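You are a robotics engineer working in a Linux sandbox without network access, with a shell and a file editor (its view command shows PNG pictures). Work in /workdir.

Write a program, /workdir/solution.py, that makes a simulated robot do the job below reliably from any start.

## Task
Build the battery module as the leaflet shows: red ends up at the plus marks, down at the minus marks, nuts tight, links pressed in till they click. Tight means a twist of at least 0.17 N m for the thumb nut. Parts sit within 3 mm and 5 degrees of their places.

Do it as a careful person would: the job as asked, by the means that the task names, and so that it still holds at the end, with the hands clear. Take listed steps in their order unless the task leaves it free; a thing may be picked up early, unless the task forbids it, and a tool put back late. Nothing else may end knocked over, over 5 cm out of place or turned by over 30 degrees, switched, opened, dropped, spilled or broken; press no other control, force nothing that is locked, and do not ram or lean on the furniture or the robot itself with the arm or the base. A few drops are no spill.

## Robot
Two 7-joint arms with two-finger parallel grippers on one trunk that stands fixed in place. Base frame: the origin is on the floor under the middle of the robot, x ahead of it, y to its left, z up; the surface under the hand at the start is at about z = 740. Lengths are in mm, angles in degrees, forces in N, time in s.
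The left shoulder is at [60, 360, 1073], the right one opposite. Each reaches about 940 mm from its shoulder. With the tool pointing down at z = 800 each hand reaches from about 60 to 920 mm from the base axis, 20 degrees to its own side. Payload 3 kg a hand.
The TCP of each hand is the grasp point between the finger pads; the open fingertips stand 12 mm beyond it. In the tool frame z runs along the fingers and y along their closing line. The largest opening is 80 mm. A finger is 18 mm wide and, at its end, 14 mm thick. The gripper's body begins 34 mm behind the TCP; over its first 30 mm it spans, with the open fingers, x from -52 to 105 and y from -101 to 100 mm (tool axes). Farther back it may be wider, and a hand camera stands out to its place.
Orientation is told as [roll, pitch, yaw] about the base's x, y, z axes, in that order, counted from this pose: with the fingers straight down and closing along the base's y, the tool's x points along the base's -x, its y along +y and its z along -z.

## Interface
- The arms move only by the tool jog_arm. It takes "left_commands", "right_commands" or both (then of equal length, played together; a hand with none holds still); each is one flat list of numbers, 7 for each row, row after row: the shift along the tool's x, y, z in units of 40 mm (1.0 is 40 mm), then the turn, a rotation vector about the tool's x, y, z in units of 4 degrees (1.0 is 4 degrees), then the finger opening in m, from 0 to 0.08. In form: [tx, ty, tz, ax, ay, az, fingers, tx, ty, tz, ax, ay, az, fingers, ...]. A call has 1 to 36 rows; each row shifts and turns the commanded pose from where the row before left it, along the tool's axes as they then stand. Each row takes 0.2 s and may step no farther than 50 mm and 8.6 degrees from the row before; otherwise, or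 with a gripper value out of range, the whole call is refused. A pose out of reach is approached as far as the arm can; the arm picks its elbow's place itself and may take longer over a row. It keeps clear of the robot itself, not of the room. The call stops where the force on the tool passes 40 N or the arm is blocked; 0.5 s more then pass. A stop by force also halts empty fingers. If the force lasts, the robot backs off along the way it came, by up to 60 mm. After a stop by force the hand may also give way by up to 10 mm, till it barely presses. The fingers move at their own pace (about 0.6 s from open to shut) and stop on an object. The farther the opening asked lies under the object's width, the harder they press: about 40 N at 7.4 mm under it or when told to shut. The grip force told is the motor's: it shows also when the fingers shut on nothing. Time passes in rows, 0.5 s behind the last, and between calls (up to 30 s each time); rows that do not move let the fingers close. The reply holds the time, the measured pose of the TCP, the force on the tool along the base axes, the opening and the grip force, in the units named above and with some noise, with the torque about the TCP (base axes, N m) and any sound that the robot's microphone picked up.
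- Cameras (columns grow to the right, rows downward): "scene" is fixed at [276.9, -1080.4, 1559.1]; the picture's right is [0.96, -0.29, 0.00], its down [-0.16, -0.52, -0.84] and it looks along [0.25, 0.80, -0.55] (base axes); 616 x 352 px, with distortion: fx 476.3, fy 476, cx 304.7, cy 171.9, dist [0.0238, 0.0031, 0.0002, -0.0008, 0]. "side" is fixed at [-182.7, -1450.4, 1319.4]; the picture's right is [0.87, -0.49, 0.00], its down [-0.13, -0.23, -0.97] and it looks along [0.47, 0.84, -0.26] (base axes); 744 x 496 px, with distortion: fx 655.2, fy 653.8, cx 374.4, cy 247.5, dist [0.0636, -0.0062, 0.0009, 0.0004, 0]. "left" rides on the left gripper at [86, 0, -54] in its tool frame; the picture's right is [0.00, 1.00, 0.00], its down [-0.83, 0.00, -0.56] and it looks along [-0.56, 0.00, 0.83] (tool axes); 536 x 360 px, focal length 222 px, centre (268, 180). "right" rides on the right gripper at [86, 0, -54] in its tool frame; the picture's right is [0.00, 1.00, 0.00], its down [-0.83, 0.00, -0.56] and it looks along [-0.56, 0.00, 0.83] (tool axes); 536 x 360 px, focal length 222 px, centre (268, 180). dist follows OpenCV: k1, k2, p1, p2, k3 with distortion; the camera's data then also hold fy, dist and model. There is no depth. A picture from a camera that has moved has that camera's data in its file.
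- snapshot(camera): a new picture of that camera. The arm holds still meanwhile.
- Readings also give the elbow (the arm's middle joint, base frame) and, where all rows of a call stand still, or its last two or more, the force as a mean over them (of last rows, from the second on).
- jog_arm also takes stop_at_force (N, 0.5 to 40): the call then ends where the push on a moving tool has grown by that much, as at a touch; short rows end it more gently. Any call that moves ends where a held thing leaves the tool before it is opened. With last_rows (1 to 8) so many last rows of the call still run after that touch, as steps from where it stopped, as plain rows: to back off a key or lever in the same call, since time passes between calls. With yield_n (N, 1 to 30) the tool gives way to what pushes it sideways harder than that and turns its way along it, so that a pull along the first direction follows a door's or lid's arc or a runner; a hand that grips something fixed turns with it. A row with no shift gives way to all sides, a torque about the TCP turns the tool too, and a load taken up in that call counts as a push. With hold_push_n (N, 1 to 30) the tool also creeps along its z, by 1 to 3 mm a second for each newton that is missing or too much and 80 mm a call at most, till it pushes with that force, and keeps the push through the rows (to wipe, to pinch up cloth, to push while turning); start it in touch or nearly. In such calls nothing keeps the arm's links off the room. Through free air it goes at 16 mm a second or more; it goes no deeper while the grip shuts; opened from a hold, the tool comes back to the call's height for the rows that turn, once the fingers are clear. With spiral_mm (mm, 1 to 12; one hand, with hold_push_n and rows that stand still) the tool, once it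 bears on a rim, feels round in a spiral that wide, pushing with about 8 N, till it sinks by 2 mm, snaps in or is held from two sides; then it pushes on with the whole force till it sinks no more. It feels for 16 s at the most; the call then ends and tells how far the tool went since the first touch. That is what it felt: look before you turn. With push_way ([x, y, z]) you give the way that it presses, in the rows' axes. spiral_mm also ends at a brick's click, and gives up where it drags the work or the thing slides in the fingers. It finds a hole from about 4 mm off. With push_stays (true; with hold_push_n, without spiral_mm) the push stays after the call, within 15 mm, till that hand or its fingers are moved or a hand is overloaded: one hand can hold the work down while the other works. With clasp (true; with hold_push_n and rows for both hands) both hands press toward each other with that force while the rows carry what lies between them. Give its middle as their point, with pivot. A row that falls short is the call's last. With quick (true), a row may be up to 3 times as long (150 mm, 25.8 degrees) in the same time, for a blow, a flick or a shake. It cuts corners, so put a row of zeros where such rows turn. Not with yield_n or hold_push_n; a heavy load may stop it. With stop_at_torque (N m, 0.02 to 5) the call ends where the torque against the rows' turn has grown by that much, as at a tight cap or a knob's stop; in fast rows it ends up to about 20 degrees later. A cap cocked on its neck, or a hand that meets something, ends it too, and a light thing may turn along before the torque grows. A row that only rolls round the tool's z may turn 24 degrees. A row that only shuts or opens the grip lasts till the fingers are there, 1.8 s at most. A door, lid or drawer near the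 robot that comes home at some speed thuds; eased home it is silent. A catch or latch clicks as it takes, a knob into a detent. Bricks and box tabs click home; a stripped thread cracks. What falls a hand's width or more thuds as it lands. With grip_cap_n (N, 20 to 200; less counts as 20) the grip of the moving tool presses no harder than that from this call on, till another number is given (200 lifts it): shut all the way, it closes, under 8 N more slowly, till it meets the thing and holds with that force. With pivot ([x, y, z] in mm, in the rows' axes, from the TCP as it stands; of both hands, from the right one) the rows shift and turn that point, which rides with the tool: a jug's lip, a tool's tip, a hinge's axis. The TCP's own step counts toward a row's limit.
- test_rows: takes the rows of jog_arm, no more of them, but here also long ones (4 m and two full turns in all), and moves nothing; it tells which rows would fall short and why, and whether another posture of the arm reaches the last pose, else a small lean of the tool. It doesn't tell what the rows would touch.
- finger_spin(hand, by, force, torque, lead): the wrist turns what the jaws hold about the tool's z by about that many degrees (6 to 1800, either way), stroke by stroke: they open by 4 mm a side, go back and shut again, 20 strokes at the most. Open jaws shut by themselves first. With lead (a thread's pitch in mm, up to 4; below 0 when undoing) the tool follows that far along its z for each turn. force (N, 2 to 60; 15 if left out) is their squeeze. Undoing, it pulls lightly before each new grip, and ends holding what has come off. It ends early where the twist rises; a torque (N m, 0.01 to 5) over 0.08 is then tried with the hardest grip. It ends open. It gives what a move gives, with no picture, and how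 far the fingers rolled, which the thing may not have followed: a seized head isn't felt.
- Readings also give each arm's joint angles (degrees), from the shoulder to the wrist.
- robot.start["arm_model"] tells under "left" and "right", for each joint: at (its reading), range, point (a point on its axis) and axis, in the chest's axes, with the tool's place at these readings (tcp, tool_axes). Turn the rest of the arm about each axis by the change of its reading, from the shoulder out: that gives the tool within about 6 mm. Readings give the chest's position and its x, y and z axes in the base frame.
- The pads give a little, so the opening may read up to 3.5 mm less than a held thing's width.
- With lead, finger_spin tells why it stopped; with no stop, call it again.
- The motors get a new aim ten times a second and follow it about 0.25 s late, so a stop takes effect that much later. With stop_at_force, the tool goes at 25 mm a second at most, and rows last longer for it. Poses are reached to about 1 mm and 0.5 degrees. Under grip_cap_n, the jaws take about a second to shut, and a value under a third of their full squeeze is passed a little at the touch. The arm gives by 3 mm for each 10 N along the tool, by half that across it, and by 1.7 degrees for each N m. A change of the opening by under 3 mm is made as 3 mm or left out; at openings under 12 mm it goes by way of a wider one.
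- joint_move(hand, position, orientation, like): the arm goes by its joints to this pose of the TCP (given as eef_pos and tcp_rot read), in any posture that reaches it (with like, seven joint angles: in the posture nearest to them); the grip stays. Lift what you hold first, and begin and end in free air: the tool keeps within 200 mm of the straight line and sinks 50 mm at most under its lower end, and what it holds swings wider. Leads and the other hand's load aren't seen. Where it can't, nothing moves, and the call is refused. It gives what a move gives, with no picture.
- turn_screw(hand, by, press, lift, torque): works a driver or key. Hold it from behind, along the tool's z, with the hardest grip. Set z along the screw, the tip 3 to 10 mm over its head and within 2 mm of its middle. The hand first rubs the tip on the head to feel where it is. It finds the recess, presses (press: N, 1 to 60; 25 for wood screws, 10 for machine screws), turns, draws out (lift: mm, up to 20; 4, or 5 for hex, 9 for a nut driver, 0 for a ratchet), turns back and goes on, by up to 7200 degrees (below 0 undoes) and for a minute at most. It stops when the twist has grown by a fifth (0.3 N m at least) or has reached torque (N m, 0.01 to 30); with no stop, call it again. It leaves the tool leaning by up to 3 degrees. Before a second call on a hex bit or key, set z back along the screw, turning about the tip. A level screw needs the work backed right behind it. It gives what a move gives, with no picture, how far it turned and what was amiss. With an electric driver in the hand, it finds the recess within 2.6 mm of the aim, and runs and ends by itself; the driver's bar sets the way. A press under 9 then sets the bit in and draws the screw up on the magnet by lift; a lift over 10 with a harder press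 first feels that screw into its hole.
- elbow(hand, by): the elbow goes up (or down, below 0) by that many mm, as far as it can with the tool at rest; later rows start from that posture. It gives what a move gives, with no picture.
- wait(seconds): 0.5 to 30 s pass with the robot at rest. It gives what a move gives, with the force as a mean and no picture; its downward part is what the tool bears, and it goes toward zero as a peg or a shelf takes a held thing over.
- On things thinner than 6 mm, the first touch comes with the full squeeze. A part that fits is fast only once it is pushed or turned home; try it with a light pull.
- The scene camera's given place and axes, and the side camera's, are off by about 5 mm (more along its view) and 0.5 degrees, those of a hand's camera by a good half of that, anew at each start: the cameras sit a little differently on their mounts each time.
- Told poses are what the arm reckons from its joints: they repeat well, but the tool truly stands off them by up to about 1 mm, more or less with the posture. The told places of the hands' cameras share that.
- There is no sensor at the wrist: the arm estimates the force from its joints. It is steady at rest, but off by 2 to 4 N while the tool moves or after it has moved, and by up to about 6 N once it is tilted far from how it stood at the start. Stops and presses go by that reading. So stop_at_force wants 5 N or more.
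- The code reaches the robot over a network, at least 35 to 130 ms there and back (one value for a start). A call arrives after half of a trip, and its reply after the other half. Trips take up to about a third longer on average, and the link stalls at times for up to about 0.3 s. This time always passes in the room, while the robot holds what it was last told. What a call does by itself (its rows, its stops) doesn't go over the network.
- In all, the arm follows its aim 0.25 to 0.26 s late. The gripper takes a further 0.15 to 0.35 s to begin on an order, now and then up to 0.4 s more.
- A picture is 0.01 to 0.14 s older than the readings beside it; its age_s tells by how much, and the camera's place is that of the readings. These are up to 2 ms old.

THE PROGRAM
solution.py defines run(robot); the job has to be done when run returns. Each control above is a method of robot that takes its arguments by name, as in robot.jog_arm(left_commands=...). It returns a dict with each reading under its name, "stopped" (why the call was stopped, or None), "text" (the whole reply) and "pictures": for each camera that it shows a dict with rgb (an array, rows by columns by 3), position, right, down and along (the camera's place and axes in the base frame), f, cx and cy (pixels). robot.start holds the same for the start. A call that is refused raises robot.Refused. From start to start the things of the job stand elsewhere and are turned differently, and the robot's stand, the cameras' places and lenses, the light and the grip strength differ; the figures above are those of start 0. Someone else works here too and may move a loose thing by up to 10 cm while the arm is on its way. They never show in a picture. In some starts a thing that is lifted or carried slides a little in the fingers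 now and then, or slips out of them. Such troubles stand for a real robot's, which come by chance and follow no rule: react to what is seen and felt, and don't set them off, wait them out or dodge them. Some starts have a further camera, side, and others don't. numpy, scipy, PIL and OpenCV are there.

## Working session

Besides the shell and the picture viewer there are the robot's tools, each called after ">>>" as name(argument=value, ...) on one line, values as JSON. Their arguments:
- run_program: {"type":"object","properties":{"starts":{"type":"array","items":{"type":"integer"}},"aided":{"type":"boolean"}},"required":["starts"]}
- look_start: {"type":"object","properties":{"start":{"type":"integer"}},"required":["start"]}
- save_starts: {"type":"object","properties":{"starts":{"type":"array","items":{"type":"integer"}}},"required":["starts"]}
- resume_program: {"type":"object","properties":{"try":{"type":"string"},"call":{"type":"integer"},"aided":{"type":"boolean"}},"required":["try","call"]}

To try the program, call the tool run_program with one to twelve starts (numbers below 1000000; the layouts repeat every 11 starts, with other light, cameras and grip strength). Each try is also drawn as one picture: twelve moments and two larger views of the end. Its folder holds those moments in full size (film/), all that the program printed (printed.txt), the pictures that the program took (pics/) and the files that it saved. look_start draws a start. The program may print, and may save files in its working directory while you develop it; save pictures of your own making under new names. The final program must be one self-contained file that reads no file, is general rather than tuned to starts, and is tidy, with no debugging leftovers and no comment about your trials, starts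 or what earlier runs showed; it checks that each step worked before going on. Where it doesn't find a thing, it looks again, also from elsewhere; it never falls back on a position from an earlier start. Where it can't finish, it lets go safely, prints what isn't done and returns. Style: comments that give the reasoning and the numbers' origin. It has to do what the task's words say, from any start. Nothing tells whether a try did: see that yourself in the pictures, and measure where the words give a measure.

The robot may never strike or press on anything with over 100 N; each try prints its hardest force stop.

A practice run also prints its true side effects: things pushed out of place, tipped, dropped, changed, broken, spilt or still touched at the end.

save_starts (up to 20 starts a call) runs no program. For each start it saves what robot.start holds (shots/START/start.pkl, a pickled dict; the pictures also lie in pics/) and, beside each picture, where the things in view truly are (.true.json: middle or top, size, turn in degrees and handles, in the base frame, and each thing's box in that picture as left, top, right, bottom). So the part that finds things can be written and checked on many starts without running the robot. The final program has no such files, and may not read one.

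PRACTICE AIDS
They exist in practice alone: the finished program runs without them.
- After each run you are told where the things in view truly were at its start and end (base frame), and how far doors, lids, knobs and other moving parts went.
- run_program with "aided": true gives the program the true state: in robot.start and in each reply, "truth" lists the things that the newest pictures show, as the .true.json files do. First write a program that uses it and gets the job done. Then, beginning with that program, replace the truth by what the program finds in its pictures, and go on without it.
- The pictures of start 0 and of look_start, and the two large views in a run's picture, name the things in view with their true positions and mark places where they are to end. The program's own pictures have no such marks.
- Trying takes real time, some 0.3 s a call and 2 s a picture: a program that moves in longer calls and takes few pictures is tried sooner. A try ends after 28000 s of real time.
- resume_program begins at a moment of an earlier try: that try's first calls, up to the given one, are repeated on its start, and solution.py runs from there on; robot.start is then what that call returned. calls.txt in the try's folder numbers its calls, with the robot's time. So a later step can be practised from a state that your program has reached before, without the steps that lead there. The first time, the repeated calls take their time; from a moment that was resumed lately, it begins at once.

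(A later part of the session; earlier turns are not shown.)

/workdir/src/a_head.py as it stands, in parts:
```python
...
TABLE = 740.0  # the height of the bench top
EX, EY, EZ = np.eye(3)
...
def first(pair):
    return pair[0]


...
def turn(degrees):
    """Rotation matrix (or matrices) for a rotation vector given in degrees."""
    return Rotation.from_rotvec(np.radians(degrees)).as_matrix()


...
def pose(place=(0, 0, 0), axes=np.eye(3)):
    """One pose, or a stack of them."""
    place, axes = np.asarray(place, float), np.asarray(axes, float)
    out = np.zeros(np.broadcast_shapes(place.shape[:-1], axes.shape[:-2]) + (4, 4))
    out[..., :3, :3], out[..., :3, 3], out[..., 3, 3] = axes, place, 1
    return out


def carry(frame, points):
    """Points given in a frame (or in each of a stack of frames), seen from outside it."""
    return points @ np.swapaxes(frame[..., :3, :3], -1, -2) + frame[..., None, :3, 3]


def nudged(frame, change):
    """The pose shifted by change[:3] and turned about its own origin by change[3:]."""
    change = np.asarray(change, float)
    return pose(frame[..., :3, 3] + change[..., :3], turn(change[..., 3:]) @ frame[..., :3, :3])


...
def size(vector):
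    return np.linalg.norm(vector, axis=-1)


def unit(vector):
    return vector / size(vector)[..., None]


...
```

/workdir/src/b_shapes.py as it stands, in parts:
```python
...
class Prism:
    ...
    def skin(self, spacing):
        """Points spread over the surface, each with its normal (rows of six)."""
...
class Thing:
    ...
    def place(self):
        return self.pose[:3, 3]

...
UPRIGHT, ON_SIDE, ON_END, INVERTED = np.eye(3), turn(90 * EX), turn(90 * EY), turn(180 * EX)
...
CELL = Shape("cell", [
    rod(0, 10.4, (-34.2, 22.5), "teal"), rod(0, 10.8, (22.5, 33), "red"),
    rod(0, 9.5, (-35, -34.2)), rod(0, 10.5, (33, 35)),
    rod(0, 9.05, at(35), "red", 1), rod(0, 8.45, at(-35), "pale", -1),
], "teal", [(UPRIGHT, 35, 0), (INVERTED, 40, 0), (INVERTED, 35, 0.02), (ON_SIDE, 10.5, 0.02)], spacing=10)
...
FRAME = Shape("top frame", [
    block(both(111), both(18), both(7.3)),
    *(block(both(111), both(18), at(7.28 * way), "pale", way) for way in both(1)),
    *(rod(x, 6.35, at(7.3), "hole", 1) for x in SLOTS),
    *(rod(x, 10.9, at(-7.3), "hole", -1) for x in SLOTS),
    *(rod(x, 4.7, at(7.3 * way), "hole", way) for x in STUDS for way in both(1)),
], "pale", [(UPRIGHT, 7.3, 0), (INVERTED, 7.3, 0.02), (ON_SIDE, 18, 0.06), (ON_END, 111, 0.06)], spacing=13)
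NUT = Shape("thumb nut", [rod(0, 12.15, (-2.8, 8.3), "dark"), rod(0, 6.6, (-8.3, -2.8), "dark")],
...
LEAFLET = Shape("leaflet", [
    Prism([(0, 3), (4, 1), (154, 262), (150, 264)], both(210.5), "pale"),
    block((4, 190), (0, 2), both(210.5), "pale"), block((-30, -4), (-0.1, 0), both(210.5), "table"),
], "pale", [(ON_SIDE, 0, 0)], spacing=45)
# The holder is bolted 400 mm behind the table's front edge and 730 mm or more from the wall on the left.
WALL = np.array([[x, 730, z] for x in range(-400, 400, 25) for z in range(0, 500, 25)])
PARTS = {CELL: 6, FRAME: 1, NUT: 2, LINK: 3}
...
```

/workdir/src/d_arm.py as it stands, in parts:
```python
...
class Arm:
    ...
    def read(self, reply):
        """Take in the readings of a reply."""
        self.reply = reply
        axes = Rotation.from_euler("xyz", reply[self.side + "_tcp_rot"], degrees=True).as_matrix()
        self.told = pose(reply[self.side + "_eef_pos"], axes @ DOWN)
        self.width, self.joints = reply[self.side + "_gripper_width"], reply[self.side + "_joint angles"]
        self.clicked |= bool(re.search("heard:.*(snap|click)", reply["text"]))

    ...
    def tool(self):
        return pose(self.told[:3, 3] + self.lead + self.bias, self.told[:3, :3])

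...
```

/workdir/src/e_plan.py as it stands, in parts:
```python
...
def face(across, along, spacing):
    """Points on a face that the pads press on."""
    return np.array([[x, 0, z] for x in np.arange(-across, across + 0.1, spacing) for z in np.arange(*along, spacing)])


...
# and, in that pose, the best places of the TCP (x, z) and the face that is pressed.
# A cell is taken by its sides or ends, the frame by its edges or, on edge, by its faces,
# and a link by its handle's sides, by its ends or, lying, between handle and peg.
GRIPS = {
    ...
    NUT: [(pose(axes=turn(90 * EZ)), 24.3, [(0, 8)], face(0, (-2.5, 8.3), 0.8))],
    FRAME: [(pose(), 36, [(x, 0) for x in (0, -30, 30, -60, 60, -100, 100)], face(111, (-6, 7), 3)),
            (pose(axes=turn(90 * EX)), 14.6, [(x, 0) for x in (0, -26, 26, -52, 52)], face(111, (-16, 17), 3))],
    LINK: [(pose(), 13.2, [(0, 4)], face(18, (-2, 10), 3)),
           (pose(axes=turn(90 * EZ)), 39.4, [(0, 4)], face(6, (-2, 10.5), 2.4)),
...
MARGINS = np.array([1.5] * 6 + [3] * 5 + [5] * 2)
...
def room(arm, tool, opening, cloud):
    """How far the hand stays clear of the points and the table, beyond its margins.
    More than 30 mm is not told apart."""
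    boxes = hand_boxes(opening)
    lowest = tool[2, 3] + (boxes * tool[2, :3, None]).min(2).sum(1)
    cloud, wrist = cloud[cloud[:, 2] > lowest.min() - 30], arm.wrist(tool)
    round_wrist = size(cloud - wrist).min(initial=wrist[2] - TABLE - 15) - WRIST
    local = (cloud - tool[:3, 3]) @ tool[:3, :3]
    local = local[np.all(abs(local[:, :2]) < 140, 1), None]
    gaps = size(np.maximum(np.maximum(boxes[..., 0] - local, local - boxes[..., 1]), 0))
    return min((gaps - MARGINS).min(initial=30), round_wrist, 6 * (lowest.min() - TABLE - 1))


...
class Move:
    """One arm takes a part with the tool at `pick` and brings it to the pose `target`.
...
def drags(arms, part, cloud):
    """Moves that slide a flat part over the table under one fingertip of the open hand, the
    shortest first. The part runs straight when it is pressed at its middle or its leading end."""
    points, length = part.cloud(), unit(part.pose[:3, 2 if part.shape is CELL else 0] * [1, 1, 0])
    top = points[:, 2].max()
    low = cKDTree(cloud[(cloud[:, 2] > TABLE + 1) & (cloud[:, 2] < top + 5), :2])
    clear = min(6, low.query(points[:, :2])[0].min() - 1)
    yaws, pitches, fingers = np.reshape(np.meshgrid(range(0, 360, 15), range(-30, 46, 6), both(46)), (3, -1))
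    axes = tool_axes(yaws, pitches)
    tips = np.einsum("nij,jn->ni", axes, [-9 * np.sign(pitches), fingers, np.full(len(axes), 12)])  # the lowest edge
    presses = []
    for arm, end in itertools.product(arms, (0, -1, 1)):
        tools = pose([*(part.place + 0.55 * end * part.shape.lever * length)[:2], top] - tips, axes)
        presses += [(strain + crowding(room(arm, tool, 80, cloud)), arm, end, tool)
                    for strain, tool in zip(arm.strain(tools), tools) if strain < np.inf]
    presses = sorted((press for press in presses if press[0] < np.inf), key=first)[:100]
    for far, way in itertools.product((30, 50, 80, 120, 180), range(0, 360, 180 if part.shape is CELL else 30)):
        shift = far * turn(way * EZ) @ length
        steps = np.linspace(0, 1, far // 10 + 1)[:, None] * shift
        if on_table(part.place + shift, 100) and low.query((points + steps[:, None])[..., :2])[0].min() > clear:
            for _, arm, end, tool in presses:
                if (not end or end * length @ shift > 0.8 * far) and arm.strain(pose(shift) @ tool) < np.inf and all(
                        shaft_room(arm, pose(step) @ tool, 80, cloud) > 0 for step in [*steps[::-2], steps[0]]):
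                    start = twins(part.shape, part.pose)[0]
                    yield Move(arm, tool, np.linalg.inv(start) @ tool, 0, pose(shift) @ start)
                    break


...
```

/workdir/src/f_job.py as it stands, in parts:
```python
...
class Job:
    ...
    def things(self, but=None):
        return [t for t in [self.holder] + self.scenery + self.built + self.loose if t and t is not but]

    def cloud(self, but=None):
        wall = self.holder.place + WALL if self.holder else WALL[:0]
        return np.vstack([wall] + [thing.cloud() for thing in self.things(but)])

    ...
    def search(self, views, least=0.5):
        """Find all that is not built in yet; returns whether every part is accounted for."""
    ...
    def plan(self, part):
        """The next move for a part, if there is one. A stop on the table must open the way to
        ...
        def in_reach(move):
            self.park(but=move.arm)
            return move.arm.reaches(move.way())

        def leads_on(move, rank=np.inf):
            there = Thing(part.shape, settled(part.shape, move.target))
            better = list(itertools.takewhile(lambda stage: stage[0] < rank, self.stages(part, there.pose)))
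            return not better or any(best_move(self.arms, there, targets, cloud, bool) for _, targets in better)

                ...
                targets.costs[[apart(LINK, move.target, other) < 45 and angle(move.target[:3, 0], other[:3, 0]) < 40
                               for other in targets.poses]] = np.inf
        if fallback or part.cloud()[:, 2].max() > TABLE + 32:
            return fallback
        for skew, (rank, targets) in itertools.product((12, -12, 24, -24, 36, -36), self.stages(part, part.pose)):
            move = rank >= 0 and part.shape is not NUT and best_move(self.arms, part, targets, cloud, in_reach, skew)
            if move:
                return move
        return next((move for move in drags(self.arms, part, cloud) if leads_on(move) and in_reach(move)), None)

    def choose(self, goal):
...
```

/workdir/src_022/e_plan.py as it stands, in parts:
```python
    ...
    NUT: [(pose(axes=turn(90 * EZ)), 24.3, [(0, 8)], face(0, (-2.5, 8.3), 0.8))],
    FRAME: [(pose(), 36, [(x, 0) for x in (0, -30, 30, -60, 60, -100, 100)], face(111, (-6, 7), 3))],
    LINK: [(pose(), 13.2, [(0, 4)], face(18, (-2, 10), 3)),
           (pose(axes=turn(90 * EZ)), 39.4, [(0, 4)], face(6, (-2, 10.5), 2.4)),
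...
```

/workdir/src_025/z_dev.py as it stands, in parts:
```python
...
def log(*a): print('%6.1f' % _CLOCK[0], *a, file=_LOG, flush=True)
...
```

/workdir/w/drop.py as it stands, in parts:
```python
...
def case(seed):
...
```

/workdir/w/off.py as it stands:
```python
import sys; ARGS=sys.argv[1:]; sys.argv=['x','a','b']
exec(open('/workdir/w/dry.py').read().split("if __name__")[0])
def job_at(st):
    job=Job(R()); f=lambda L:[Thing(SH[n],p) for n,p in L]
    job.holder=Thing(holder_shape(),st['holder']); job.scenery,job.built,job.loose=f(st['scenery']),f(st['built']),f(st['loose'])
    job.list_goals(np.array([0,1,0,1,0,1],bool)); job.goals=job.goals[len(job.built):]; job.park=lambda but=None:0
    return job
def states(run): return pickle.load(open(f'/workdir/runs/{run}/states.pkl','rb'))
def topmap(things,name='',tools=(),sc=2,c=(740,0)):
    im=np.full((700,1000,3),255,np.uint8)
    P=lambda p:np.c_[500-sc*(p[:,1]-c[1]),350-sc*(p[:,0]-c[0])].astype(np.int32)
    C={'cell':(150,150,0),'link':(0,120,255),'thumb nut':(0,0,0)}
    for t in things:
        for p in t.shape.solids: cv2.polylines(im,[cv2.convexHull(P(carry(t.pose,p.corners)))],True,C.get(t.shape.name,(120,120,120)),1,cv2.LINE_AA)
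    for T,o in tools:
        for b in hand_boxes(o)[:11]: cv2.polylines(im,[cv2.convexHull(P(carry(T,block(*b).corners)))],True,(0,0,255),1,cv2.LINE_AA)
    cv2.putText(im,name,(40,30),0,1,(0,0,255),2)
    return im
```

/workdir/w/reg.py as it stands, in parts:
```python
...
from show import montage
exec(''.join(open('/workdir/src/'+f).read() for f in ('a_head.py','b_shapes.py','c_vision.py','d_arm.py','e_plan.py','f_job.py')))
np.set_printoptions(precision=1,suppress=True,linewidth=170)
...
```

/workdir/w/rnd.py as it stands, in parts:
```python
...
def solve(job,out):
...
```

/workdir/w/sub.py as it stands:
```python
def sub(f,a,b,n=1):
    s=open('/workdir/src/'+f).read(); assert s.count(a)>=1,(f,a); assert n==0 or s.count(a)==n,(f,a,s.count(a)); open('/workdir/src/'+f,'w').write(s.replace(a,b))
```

View /workdir/runs/029_start68/film.png

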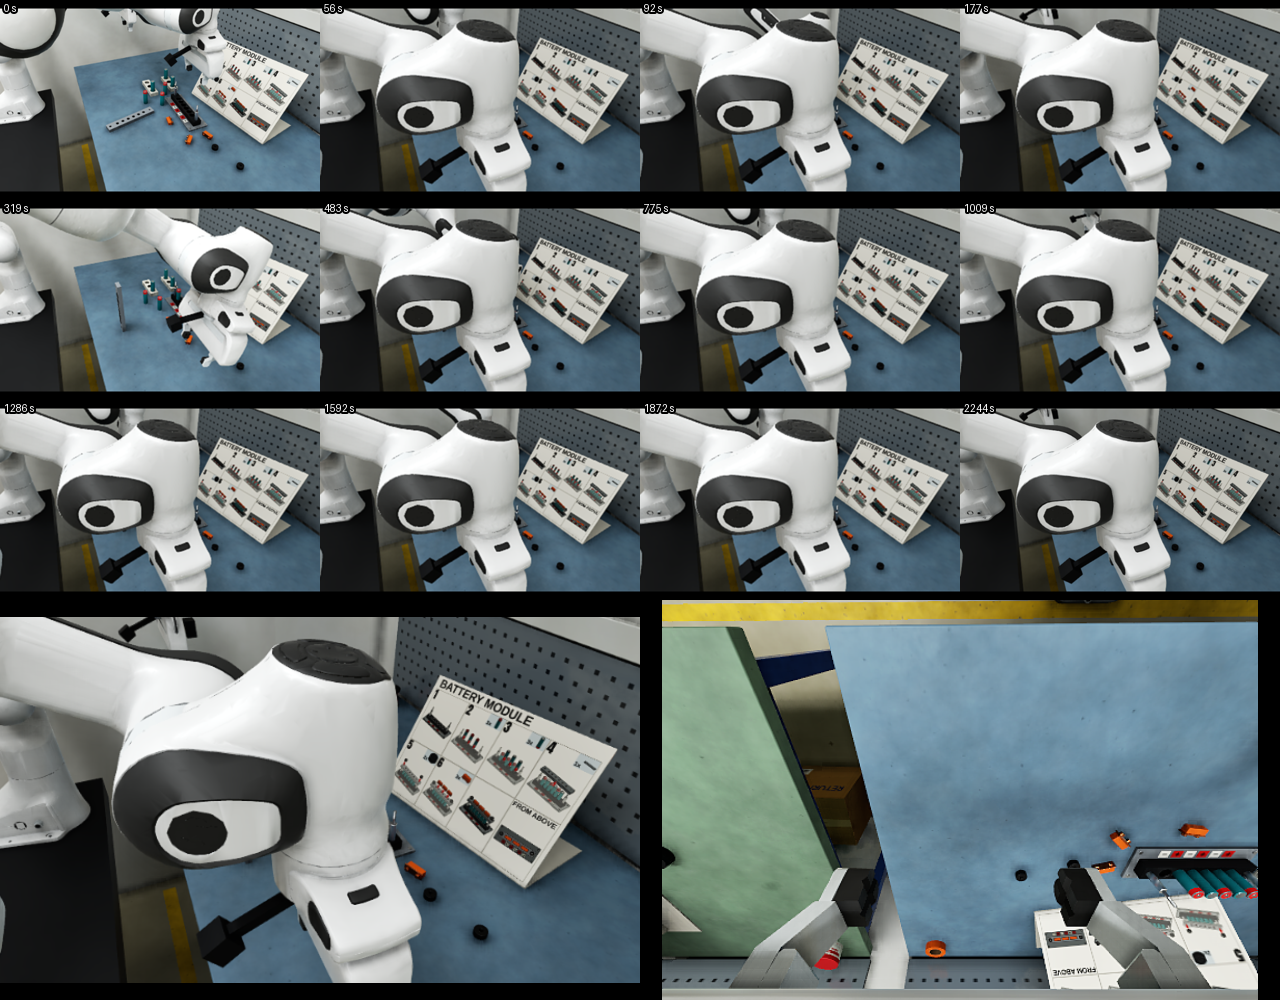

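View /workdir/runs/029_start60/film.png

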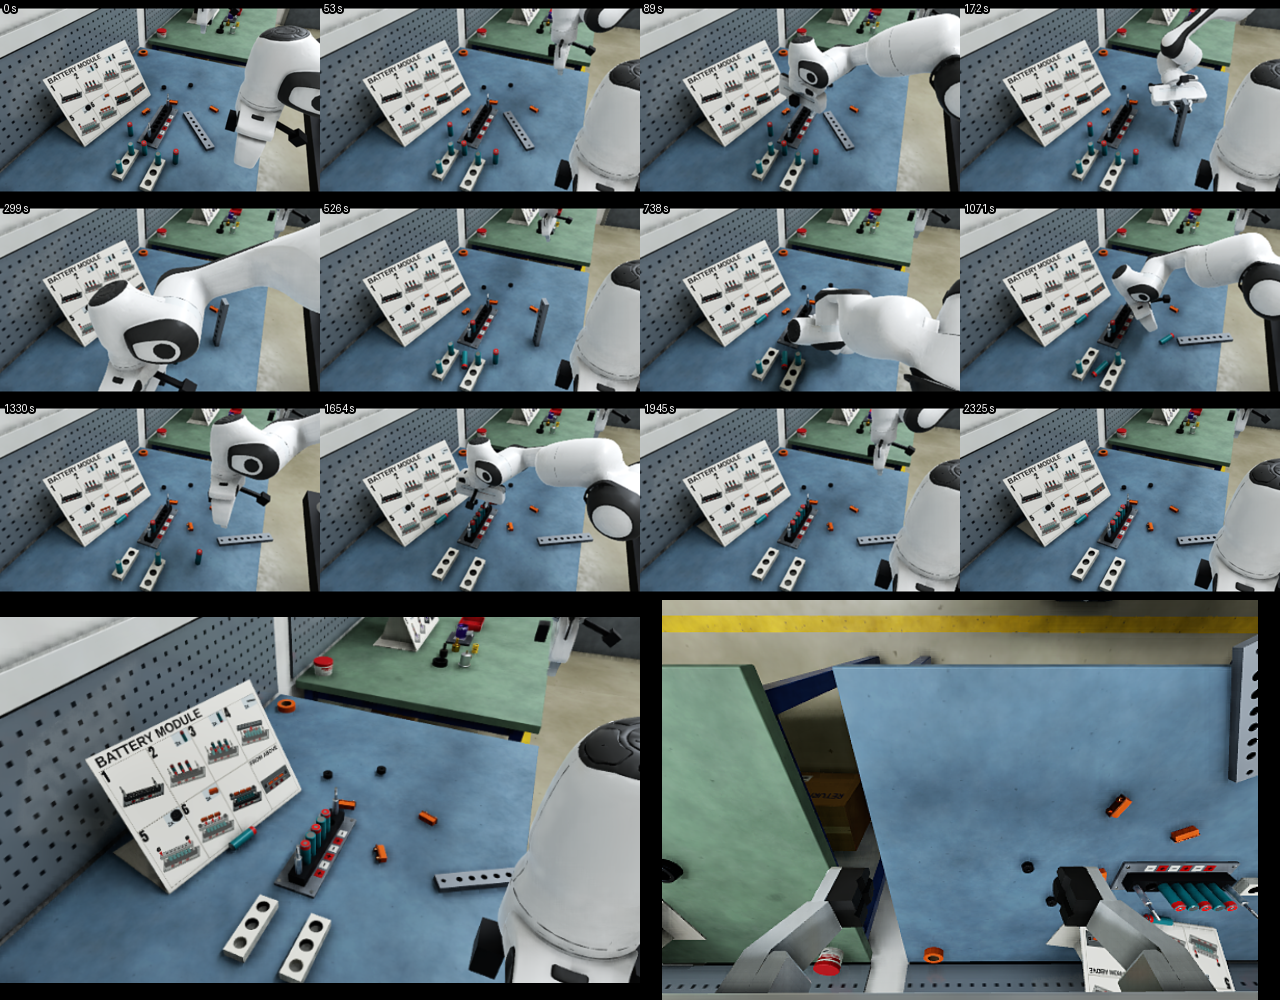

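```bash
cd /workdir; grep "found" runs/029_start60/log.txt | tail -17; grep "found" runs/029_start68/log.txt | tail -16;  grep -B4 "TROUBLE the .* arm did not" runs/029_start60/log.txt | cut -c1-220
```

```text
2217.5   found thumb nut [ 854.7 -208.5  748.4] tilt 0.3 yaw 77.0
2290.4   found holder [769.6  49.5 740. ] tilt 0.0 yaw 90.0
2290.4   found leaflet [941.1  74.  740.4] tilt 89.9 yaw -13.4
2290.4   found rack [798.8 284.6 739.6] tilt 0.4 yaw -90.3
2290.4   found rack [689.2 285.  739.5] tilt 0.2 yaw 89.9
2290.4   found cell [769.6 114.5 789. ] tilt 0.0 yaw 90.0
2290.4   found cell [769.6  62.5 789. ] tilt 0.0 yaw 90.0
2290.4   found cell [769.6  10.5 789. ] tilt 0.0 yaw 90.0
2290.4   found cell [769.6  88.5 789. ] tilt 180.0 yaw 90.0
2290.4   found cell [769.6  36.5 789. ] tilt 180.0 yaw 90.0
2290.4   found top frame [414.8 -12.6 747. ] tilt 0.2 yaw -149.7
2290.4   found cell [937.7  90.1 750.5] tilt 90.7 yaw -11.2
2290.4   found link [ 572.3 -146.4  747.7] tilt 92.6 yaw 159.4
2290.4   found link [ 765.6 -117.1  747.8] tilt 93.3 yaw -167.4
2290.4   found link [640.6   9.7 747.6] tilt 93.5 yaw -61.1
2290.4   found thumb nut [ 730.6 -284.9  748.3] tilt 0.2 yaw 108.4
2290.4   found thumb nut [ 854.6 -208.5  748.3] tilt 0.2 yaw 30.9
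2136.9   found thumb nut [ 751.4 -301.4  748.1] tilt 0.7 yaw 96.9
2209.8   found holder [719.9  50.1 740. ] tilt 0.0 yaw 90.0
2209.8   found leaflet [860.  -40.7 741.9] tilt 90.2 yaw 11.4
2209.8   found rack [749.1 284.5 739.7] tilt 0.1 yaw -89.9
2209.8   found rack [639.5 284.9 739.7] tilt 0.6 yaw -89.8
2209.8   found cell [719.8 115.1 789. ] tilt 0.0 yaw 90.0
2209.8   found cell [719.9  63.1 789. ] tilt 0.0 yaw 90.0
2209.8   found cell [719.9  11.1 789. ] tilt 0.0 yaw 90.0
2209.8   found cell [719.9  89.1 789. ] tilt 180.0 yaw 90.0
2209.8   found cell [719.9  37.1 789. ] tilt 180.0 yaw 90.0
2209.8   found link [ 649.6 -118.5  747.7] tilt 92.9 yaw 46.5
2209.8   found link [ 730.5 -126.9  747.6] tilt 93.2 yaw 108.0
2209.8   found link [626.7  12.3 747.7] tilt 92.7 yaw -98.3
2209.8   found thumb nut [ 719.7 -194.7  748.1] tilt 0.7 yaw 28.6
2209.8   found thumb nut [ 751.4 -301.4  748.3] tilt 0.1 yaw -174.5
2209.8 TROUBLE no cell is found
 919.8   close#121 cell q 0.83 [557.4  50.7 750.5] tilt 90.0 yaw -30.4 moved [ 0.6  1.  -0.1]
 921.0     go l [542.5  24.8 801.6] [   0.   30. -120.] miss [ 0.9  1.1 -0.5  0.1 -0.1  0.3] w 37.3 F [-1.  0. -0.] j [-51, 53, -42]   
 922.6     go l [541.6  23.2 777.1] [   0.   30. -121.] miss [-0.  -0.5  0.   0.1 -0.1 -0.2] w 37.3 F [ 1.  2. -1.] j [-53, 52, -40] {'stop_at_force': 10}  
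 924.2     go l [542.2  23.5 769.9] [  -0.   30. -121.] miss [ 0.6 -0.2 12.8  0.1  0.  -0.3] w 37.5 F [-2.  1.  0.] j [-53, 52, -40] {'stop_at_force': 10} stopped in row 4 (left hand): the force on the tool changed by as
 924.2 TROUBLE the left arm did not get through: stopped in row 4 (left hand): the force on the tool changed by as much as was asked; the commanded pose now lies on the row's line, as far along as the tool got
--
1099.6   close#133 cell q 0.74 [557.8  50.6 750.5] tilt 90.0 yaw -30.2 moved [0.6 0.6 0. ]
1100.8     go r [543.4  26.  801.6] [  0. -15.  60.] miss [ 0.2  0.5  0.5  0.1 -0.1  0.1] w 37.3 F [ 1.  1. -1.] j [-1, 12, -24]   
1102.5     go r [543.3  25.4 775.9] [  0. -15.  60.] miss [ 0.1 -0.1 -0.2  0.1  0.   0.3] w 37.3 F [ 1.  1. -1.] j [-2, 10, -24] {'stop_at_force': 10}  
1103.8     go r [543.8  26.  769.5] [  0. -15.  59.] miss [ 0.6  0.5 13.4  0.1  0.  -0.3] w 37.3 F [ 2. -0. -1.] j [-2, 9, -24] {'stop_at_force': 10} stopped in row 3 (right hand): the force on the tool changed by as muc
1103.8 TROUBLE the right arm did not get through: stopped in row 3 (right hand): the force on the tool changed by as much as was asked; the commanded pose now lies on the row's line, as far along as the tool got
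```

```bash
cd /workdir; export OMP_NUM_THREADS=1 OPENBLAS_NUM_THREADS=1; cp -r src src_029; cat w/sub.py; diff src_025/e_plan.py src/e_plan.py | head -40; cat > w/e1.py <<'E'
import sys; sys.path.insert(0,'w')
from sub import sub
sub('b_shapes.py','(INVERTED, 7.3, 0.02), (ON_SIDE, 18, 0.06), (ON_END, 111, 0.06)]','(INVERTED, 7.3, 0.02), (ON_END, 111, 0.06)]')
sub('e_plan.py','''    FRAME: [(pose(), 36, [(x, 0) for x in (0, -30, 30, -60, 60, -100, 100)], face(111, (-6, 7), 3)),
            (pose(axes=turn(90 * EX)), 14.6, [(x, 0) for x in (0, -26, 26, -52, 52)], face(111, (-16, 17), 3))],
''','''    FRAME: [(pose(), 36, [(x, 0) for x in (0, -30, 30, -60, 60, -100, 100)], face(111, (-6, 7), 3))],
''')
sub('e_plan.py','''# A cell is taken by its sides or ends, the frame by its edges or, on edge, by its faces,
# and a link by its handle's sides, by its ends or, lying, between handle and peg.''','''# A cell is taken by its sides or ends, the frame by its edges, and a link by its handle's
# sides, by its ends or, lying, between handle and peg.''')
E
python w/e1.py; cat > w/t20.py <<'E'
exec(open('/workdir/w/off.py').read())
import cProfile,pstats
S=states('029_start61'); print(list(S))
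job=job_at(S[104]); part=[p for p in job.loose if p.shape is FRAME][0]
pr=cProfile.Profile(); pr.enable(); m=job.plan(part); pr.disable(); print(m.pick[:3,3],m.target[:3,3])
pstats.Stats(pr).sort_stats('cumtime').print_stats(14)
E
python w/t20.py | cut -c1-140
```

```text
def sub(f,a,b,n=1):
    s=open('/workdir/src/'+f).read(); assert s.count(a)>=1,(f,a); assert n==0 or s.count(a)==n,(f,a,s.count(a)); open('/workdir/src/'+f,'w').write(s.replace(a,b))
11c11,12
< # A link is taken by its handle's sides, by its ends or, lying, between handle and peg.
---
> # A cell is taken by its sides or ends, the frame by its edges or, on edge, by its faces,
> # and a link by its handle's sides, by its ends or, lying, between handle and peg.
88a90
>             # Best are a full bite, the middle of a long part, and the top of a cell, which stays clear of the others.
95a98
>     """The cost of having less than 6 mm of room to spare."""
128a132
>         """The corners of the tool's way, to test its reach."""
156,158c160,162
<             turning = np.linalg.norm(rotvec(picks[:, :3, :3] @ arm.aim[:3, :3].T), axis=1)
<             idle = np.linalg.norm(arm.aim[:3, 3] - arm.home[:3, 3]) < 20
<             for pick, strain, (grasp, width, cost, ends) in zip(picks, arm.strain(picks) + 0.015 * turning, kinds[kind]):
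---
>             strains = arm.strain(picks) + 0.015 * size(rotvec(picks[:, :3, :3] @ arm.aim[:3, :3].T))
>             idle = size(arm.aim[:3, 3] - arm.home[:3, 3]) < 20  # a change of arms takes time
>             for pick, strain, (grasp, width, cost, ends) in zip(picks, strains, kinds[kind]):
177c181
<                              or np.linalg.norm(rotvec(pair[1].pick[:3, :3] @ move.pick[:3, :3].T)) > 16]
---
>                              or size(rotvec(pair[1].pick[:3, :3] @ move.pick[:3, :3].T)) > 16]
[104, 150, 166, 170, 219, 239, 256, 275, 280, 329, 345, 349, 368, 372, 392, 398, 417, 421, 459, 497, 535, 573, 611, 649, 687, 725, 763, 766]
[ 755.1 -238.   766.7] [ 762.6 -311.8  747.3]
         10836938 function calls (10644636 primitive calls) in 57.153 seconds

   Ordered by: cumulative time
   List reduced from 212 to 14 due to restriction <14>

   ncalls  tottime  percall  cumtime  percall filename:lineno(function)
        1    0.000    0.000   57.153   57.153 <string>:1470(plan)
       57    0.127    0.002   53.311    0.935 <string>:1153(best_move)
    17877   27.991    0.002   51.693    0.003 <string>:1034(room)
    16304    0.048    0.000   48.760    0.003 <string>:1047(shaft_room)
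     8365    0.021    0.000   48.527    0.006 {built-in method builtins.max}
    24384    0.062    0.000   48.506    0.002 <string>:1171(<genexpr>)
     11/3    0.000    0.000   40.046   13.349 {built-in method builtins.next}
        2    0.000    0.000   40.046   20.023 <string>:1502(<genexpr>)
        8    0.000    0.000   36.404    4.551 <string>:1479(leads_on)
       11    0.000    0.000   36.246    3.295 {built-in method builtins.any}
       37    0.000    0.000   36.246    0.980 <string>:1482(<genexpr>)
   274968   18.964    0.000   18.964    0.000 {method 'reduce' of 'numpy.ufunc' objects}
   119539    0.109    0.000   18.157    0.000 <string>:72(size)
```

```bash
cd /workdir; export OMP_NUM_THREADS=1 OPENBLAS_NUM_THREADS=1; cat > w/e2.py <<'E'
import sys; sys.path.insert(0,'w')
from sub import sub
sub('e_plan.py','''    local = (cloud - tool[:3, 3]) @ tool[:3, :3]
    local = local[np.all(abs(local[:, :2]) < 140, 1), None]
    gaps = size(np.maximum(np.maximum(boxes[..., 0] - local, local - boxes[..., 1]), 0))
    return min((gaps - MARGINS).min(initial=30), round_wrist, 6 * (lowest.min() - TABLE - 1))
''','''    local = tool[:3, :3].T @ (cloud - tool[:3, 3]).T
    local = np.compress(abs(local[:2]).max(0) < 140, local, 1)
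    squares = np.sum((local - np.clip(local, boxes[..., :1], boxes[..., 1:])) ** 2, 1)
    gaps = np.sqrt(squares.min(1, initial=np.inf)) - MARGINS
    return min(gaps.min(), 30, round_wrist, 6 * (lowest.min() - TABLE - 1))
''')
sub('e_plan.py','''    """Moves that slide a flat part over the table under one fingertip of the open hand, the
    shortest first. The part runs straight when it is pressed at its middle or its leading end."""
    points, length = part.cloud(), unit(part.pose[:3, 2 if part.shape is CELL else 0] * [1, 1, 0])
    top = points[:, 2].max()
    low = cKDTree(cloud[(cloud[:, 2] > TABLE + 1) & (cloud[:, 2] < top + 5), :2])
    clear = min(6, low.query(points[:, :2])[0].min() - 1)
''','''    """Moves that slide a flat part over the table under one fingertip of the open hand, the best
    first, each after its gain. The part runs straight when it is pressed at its middle or its
    leading end; a cell can only be slid lengthwise."""
    points, length = part.cloud(), unit(part.pose[:3, 2 if part.shape is CELL else 0] * [1, 1, 0])
    top = points[:, 2].max()
    low = cKDTree(cloud[(cloud[:, 2] > TABLE + 1) & (cloud[:, 2] < top + 5), :2])
    clear = min(6, low.query(points[:, :2])[0].min() - 1)

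    def worth(shift):  # most for free table round the part, up to the 60 mm that a hand needs; then for nearness
        return low.query((points + shift)[:, :2])[0].clip(max=60).mean() - 0.1 * shift[0] - 0.05 * size(shift)

''')
sub('e_plan.py','''    for far, way in itertools.product((30, 50, 80, 120, 180), range(0, 360, 180 if part.shape is CELL else 30)):
        shift = far * turn(way * EZ) @ length
        steps = np.linspace(0, 1, far // 10 + 1)[:, None] * shift
''','''    ways = turn(np.arange(0, 360, 180 if part.shape is CELL else 10)[:, None] * EZ) @ length
    for far, way in sorted(itertools.product((30, 50, 80, 120, 180), ways), key=lambda pair: -worth(pair[0] * pair[1])):
        shift, steps = far * way, np.arange(0, far + 1, 10)[:, None] * way
''')
sub('e_plan.py','''                    yield Move(arm, tool, np.linalg.inv(start) @ tool, 0, pose(shift) @ start)
''','''                    yield worth(shift) - worth(0 * shift), Move(arm, tool, np.linalg.inv(start) @ tool, 0, pose(shift) @ start)
''')
sub('f_job.py','''        return next((move for move in drags(self.arms, part, cloud) if leads_on(move) and in_reach(move)), None)
''','''        for gain, move in drags(self.arms, part, cloud):
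            if leads_on(move) and in_reach(move):
                return move
            if gain > 5 and not fallback and in_reach(move):
                fallback = move
        return fallback
''')
E
python w/e2.py; cat > w/t20.py <<'E'
exec(open('/workdir/w/off.py').read())
import cProfile,pstats
S=states('029_start61'); print(list(S))
for k in (104,150,421):
    job=job_at(S[k]); part=[p for p in job.loose if p.shape is FRAME][0]; t=time.time()
    m=job.plan(part); print(k,part.place,m and (m.pick[:3,3],m.target[:3,3],m.width),time.time()-t)
E
python w/t20.py | cut -c1-140
```

```text
[104, 150, 166, 170, 219, 239, 256, 275, 280, 329, 345, 349, 368, 372, 392, 398, 417, 421, 459, 497, 535, 573, 611, 649, 687, 725, 763, 766]
104 [ 755.1 -192.   747.3] (array([ 755.1, -238. ,  766.7]), array([ 746.2, -271.5,  747.3]), 0) 7.895637512207031
150 [ 767.  -148.5  747.6] (array([ 770.7, -256.4,  767.1]), array([ 746.5, -327.3,  747.6]), 0) 4.494343519210815
421 [ 767.5 -148.3  746.9] (array([ 771.3, -256.1,  766.6]), array([ 747.1, -327.1,  746.9]), 0) 7.346486568450928
```

```bash
cd /workdir; export OMP_NUM_THREADS=1 OPENBLAS_NUM_THREADS=1; cat > w/e3.py <<'E'
import sys; sys.path.insert(0,'w')
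from sub import sub
sub('b_shapes.py','''], "pale", [(ON_SIDE, 0, 0)], spacing=45)
''','''], "pale", [(ON_SIDE, 0, 0)], spacing=45)
LEAFLET.cloud *= [1, 1, 1.03]  # its points stop 4 mm short of its thin side edges; this takes them 2 mm beyond
''')
E
python w/e3.py; python - <<'E'
import glob,re
import numpy as np
for f in sorted(glob.glob('runs/0[12]*/log.txt')):
    for l in open(f):
        m=re.search(r'(close|refound)#\d+ (.*) q ([\d.]+) .*moved \[(.*)\]',l)
        if m and float(m[3])>.55:
            d=np.array(m[4].split(),float)
            if np.hypot(*d[:2])>18 and abs(d[2])<4: print(f[5:16],l.strip()[:120])
E
grep -h "not where it was" runs/0[12]*/printed.txt | sort | uniq -c
```

```text
017_start9/ 93.0   close#13 link q 0.62 [760.6 -54.9 744.8] tilt 102.8 yaw 142.5 moved [ 0.8 27.9 -2.7]
022_start24 253.2   close#29 top frame q 0.60 [431.1  96.7 747.6] tilt 0.2 yaw -168.7 moved [-44.3   5.2   0.5]
022_start24 257.5   close#30 top frame q 0.95 [405.5  91.6 747.6] tilt 0.0 yaw 11.3 moved [-25.5  -5.1   0. ]
029_start61 215.1   close#21 top frame q 0.91 [ 766.4 -148.7  747.5] tilt 0.3 yaw 93.2 moved [11.3 43.3  0.2]
      1 cell 1: the top frame is not where it was
      2 cell 2: the cell is not where it was
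      5 cell 4: the cell is not where it was
      1 link 1-2: the link is not where it was
      3 staging: the top frame is not where it was
      3 top frame: the top frame is not where it was
```

```bash
cd /workdir; export OMP_NUM_THREADS=1 OPENBLAS_NUM_THREADS=1; cat > w/some.py <<'E'
exec(open('/workdir/w/off.py').read())
exec('def solve'+open('/workdir/w/rnd.py').read().split('def solve')[1].split("if __name__")[0])
def gap(t,others):
    a=t.cloud()[:,:2]
    b=np.vstack([carry(o.pose,np.vstack([p.skin(4)[:,:3] for p in o.shape.solids if p.colour!='table'])) for o in others]); b=b[b[:,2]<t.cloud()[:,2].max()+2]
    return cKDTree(b[:,:2]).query(a)[0].min()
run,a,b=ARGS[0],int(ARGS[1]),int(ARGS[2]); S=states(run)
for seed in range(a,b):
    g=np.random.default_rng(seed); job=job_at(S[min(S)]); part=[p for p in job.loose if p.shape is FRAME][0]; p0=part.pose
    while True:
        part.pose=nudged(p0,[*(g.uniform(30,100)*turn(g.uniform(0,360)*EZ)[0]),0,0,g.uniform(-12,12)*(g.random()<.5)])
        if gap(part,job.things(part))>5 and not (carry(np.linalg.inv(job.scenery[0].pose),part.cloud())[:,0]>0).any(): break
    where=(part.place[:2].round(),round(np.degrees(np.arctan2(part.pose[1,0],part.pose[0,0]))))
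    job.goals=job.goals[:7]; out=[]; t=time.time()
    try: n=solve(job,out); print(seed,where,'ok',n,out,'%.0fs'%(time.time()-t),flush=True)
    except Trouble as e: print(seed,where,'FAIL',job.goals[0].name,e,out,part.place,'%.0fs'%(time.time()-t),flush=True)
E
(timeout 560 python w/some.py 029_start72 0 14 > w/a.txt 2>&1 &  timeout 560 python w/some.py 029_start72 14 28 > w/b.txt 2>&1; wait); cat w/a.txt w/b.txt
```

```text
0 (array([ 747., -267.]), 83) ok 8 [] 4s
1 (array([ 769., -141.]), 89) ok 8 ['drag top frame'] 46s
2 (array([ 747., -121.]), 86) ok 8 ['drag top frame'] 11s
3 (array([ 759., -228.]), 94) ok 8 ['drag top frame'] 10s
4 (array([ 765., -246.]), 94) ok 8 ['drag top frame'] 9s
5 (array([ 775., -134.]), 87) ok 8 ['drag top frame'] 9s
6 (array([ 761., -155.]), 94) ok 9 ['drag top frame'] 18s
7 (array([ 752., -118.]), 94) ok 9 ['drag top frame'] 50s
8 (array([ 769., -221.]), 91) ok 8 ['drag top frame'] 9s
9 (array([ 771., -166.]), 94) ok 8 ['drag top frame'] 10s
10 (array([ 758., -122.]), 94) ok 9 ['drag top frame'] 177s
11 (array([ 766., -223.]), 90) ok 8 ['drag top frame'] 8s
12 (array([ 754., -230.]), 92) ok 8 ['drag top frame'] 13s
14 (array([ 750., -118.]), 94) ok 9 ['drag top frame'] 47s
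15 (array([ 763., -250.]), 94) ok 8 ['drag top frame'] 9s
16 (array([ 767., -161.]), 94) ok 8 ['drag top frame'] 11s
17 (array([ 762., -262.]), 94) ok 8 ['drag top frame'] 9s
18 (array([ 745., -136.]), 88) ok 8 ['drag top frame'] 10s
19 (array([ 746., -142.]), 94) ok 8 ['drag top frame'] 17s
20 (array([ 757., -225.]), 94) ok 8 ['drag top frame'] 11s
21 (array([ 767., -222.]), 94) ok 8 ['drag top frame'] 11s
22 (array([ 746., -156.]), 94) ok 8 ['drag top frame'] 11s
23 (array([ 763., -119.]), 94) ok 9 ['drag top frame'] 182s
24 (array([ 740., -221.]), 91) ok 8 ['drag top frame'] 9s
25 (array([ 767., -221.]), 94) ok 8 ['drag top frame'] 9s
26 (array([ 763., -257.]), 94) ok 8 ['drag top frame'] 8s
27 (array([ 770., -143.]), 94) ok 8 ['drag top frame'] 8s
```

```bash
cd /workdir; export OMP_NUM_THREADS=1 OPENBLAS_NUM_THREADS=1; cat w/drop.py; (timeout 570 python w/some.py 029_start72 13 14 > w/a.txt 2>&1 &  timeout 570 python w/rnd.py 0 40 > w/b.txt 2>&1; wait); cat w/a.txt w/b.txt
```

```text
exec(open('/workdir/w/off.py').read())
exec('def solve'+open('/workdir/w/rnd.py').read().split('def solve')[1].split("if __name__")[0])
import os,copy
def staged(s):
    """states before each goal, from the planner itself"""
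    f=f'/workdir/w/staged{s}.pkl'
    if os.path.exists(f): return pickle.load(open(f,'rb'))
    job=load(s); out=[]; L=lambda T:[(t.shape.name,t.pose.copy()) for t in T]
    while job.goals:
        for _ in range(12):
            part,move=job.choose(job.goals[0])
            out.append(dict(holder=job.holder.pose,scenery=L(job.scenery),built=L(job.built),loose=L(job.loose),part=job.loose.index(part),target=move.target,drag=not move.width))
            part.pose=move.target
            if move.seats: job.loose.remove(part); job.built.append(part); break
        job.goals.pop(0)
    pickle.dump(out,open(f,'wb')); return out
def case(seed):
    g=np.random.default_rng(seed); S=[st for st in staged(seed%11) if not st['drag']]; w=np.array([{'cell':2.,'link':1.}.get(t['loose'][t['part']][0],1.5)*(1 if t['target'][2,3]>785 else .4) for t in S]); st=S[g.choice(len(S),p=w/w.sum())]
    job=job_at(st); part=job.loose[st["part"]]; a,b=part.place.copy(),st['target'][:3,3]; sh=part.shape
    others=np.vstack([carry(o.pose,np.vstack([p.skin(4)[:,:3] for p in o.shape.solids if p.colour!='table'])) for o in job.things(part)])
    tree=cKDTree(others); leaf=[t for t in job.scenery if t.shape is LEAFLET][0]
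    while True:
        xy=(a+(b-a)*g.random())[:2]+g.normal(size=2)*(25 if sh is FRAME else 50)
        ax,z,_=sh.rests[{CELL:3,FRAME:int(g.random()<.3),NUT:g.choice([0,2,1],p=[.5,.4,.1]),LINK:g.choice([0,1,2],p=[.6,.2,.2])}[sh]]
        loc=carry(np.linalg.inv(job.holder.pose),np.array([[*xy,0]]))[0]
        part.pose=pose([*xy,TABLE+z+8.5*(abs(loc[0])<124 and abs(loc[1])<42)],turn(g.uniform(0,360)*EZ)@ax)
        c=part.cloud(); l=carry(np.linalg.inv(leaf.pose),c); h=carry(np.linalg.inv(job.holder.pose),c)
        if ((l[:,0]>0)&(abs(l[:,2])<212)).any() or ((abs(h[:,0])<111)&(abs(h[:,1])<18)).any(): continue
        if any(p.outside(carry(np.linalg.inv(o.pose),c)).min()<0 for o in job.things(part) if o is not leaf for p in o.shape.solids): continue
        if tree.query(c)[0].min()>0.4: return job,part
if __name__=='__main__':
  for seed in (range(int(ARGS[0]),int(ARGS[1])) if ARGS[-1]!='l' else map(int,ARGS[:-1])):
    job,part=case(seed); t=time.time(); out=[]; P=part.pose.copy(); nb=len(job.built)
    while job.goals[-1].shape is not part.shape: job.goals.pop()
    job.goals=job.goals
    tag='%s built %d at %s tilt %.0f'%(part.shape.name,nb,(part.place-job.holder.place).round(),angle(P[:3,2],EZ))
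    try: n=solve(job,out); print(seed,'ok',tag,n,out,'%.0fs'%(time.time()-t),flush=True)
    except Trouble as e: print(seed,'FAIL',tag,job.goals[0].name,e,out,job.holder.place[:2],'%.0fs'%(time.time()-t),flush=True)
13 (array([ 764., -146.]), 94) ok 9 ['drag top frame'] 250s
0 ok 16 [] 9s
1 ok 16 [] 8s
2 FAIL link 5-6 no link can be taken [] [770. -50.] [[78.0, -65.0]] 46s
3 ok 17 [] 10s
4 ok 20 [] 11s
5 ok 18 ['drag link'] 12s
6 ok 16 [] 8s
7 ok 20 ['skew -36', 'skew 12'] 15s
8 ok 17 [] 13s
9 ok 18 [] 9s
10 ok 16 [] 9s
11 ok 16 [] 9s
12 ok 19 [] 13s
13 ok 18 [] 10s
14 ok 16 [] 9s
15 ok 18 [] 12s
16 ok 17 [] 9s
17 ok 17 [] 10s
18 ok 16 [] 13s
19 ok 16 [] 8s
20 ok 16 [] 13s
21 ok 17 [] 8s
22 ok 18 [] 12s
23 ok 16 [] 8s
24 ok 17 [] 9s
25 ok 17 [] 9s
26 ok 17 [] 13s
27 ok 17 [] 8s
28 ok 15 [] 7s
29 ok 18 [] 11s
30 ok 17 [] 9s
31 ok 17 [] 8s
32 ok 19 [] 11s
33 ok 17 [] 13s
34 ok 16 [] 8s
35 ok 15 [] 6s
36 ok 17 [] 9s
37 ok 17 [] 9s
38 ok 14 [] 7s
39 ok 16 [] 9s
```

```bash
cd /workdir; export OMP_NUM_THREADS=1 OPENBLAS_NUM_THREADS=1; mkdir -p /tmp/old; for f in dry off rnd drop; do sed 's#/workdir/src/#/workdir/src_029/#; s#/workdir/w/\(dry\|off\|rnd\)\.py#/tmp/old/\1.py#g' w/$f.py > /tmp/old/$f.py; done; (timeout 570 python /tmp/old/rnd.py 2 l > w/a.txt 2>&1; timeout 450 python w/drop.py 50 100 >> w/a.txt 2>&1) &  timeout 570 python w/drop.py 0 50 > w/b.txt 2>&1; wait; grep -c ok w/a.txt w/b.txt; grep -h "FAIL\|drag\|rror" w/a.txt w/b.txt; head -1 w/a.txt
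```

```text
w/a.txt:50
w/b.txt:49
2 FAIL link 5-6 no link can be taken [] [770. -50.] [[78.0, -65.0]] 88s
57 ok thumb nut built 7 at [  78. -109.    8.] tilt 0 4 ['drag thumb nut'] 2s
25 ok cell built 1 at [105. 290.  10.] tilt 90 7 ['drag cell'] 17s
38 FAIL cell built 5 at [  85. -115.   10.] tilt 90 cell 6 no cell can be taken [] [769.7  49.9] 11s
2 FAIL link 5-6 no link can be taken [] [770. -50.] [[78.0, -65.0]] 88s
```

```bash
cd /workdir; export OMP_NUM_THREADS=1 OPENBLAS_NUM_THREADS=1; cat > w/t21.py <<'E'
import sys; sys.argv=['x','0','0']
exec(open('/workdir/w/rnd.py').read().split("if __name__=='__main__':\n  for seed")[0])
L=layout
exec(open('/workdir/w/drop.py').read().split("if __name__=='__main__':\n  for seed")[0])
j1=L(2); j2,p=case(38)
cv2.imwrite('/workdir/w/o.png',np.hstack([topmap(j1.things(),c=(800,-80))[:,100:900],topmap(j2.things(),c=(800,-30))[:,100:900]]))
part=min(j1.loose,key=lambda t:size(t.place[:2]-[848,-115])); print(part.pose)
for job,part in ((j1,part),(j2,p)):
    D=list(drags(job.arms,part,job.cloud(part))); print(len(D),[(round(g,1),(m.target[:3,3]-part.place).round()) for g,m in D[:8]])
E
python w/t21.py
```

```text
[[  -0.6   -0.    -0.8  848.4]
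 [  -0.8    0.     0.6 -115.3]
 [   0.     1.    -0.1  747.6]
 [   0.     0.     0.     1. ]]
3 [(np.float64(-3.1), array([ 9., 29.,  0.])), (np.float64(-6.5), array([  1., -30.,   0.])), (np.float64(-7.9), array([14., 26.,  0.]))]
0 []
```

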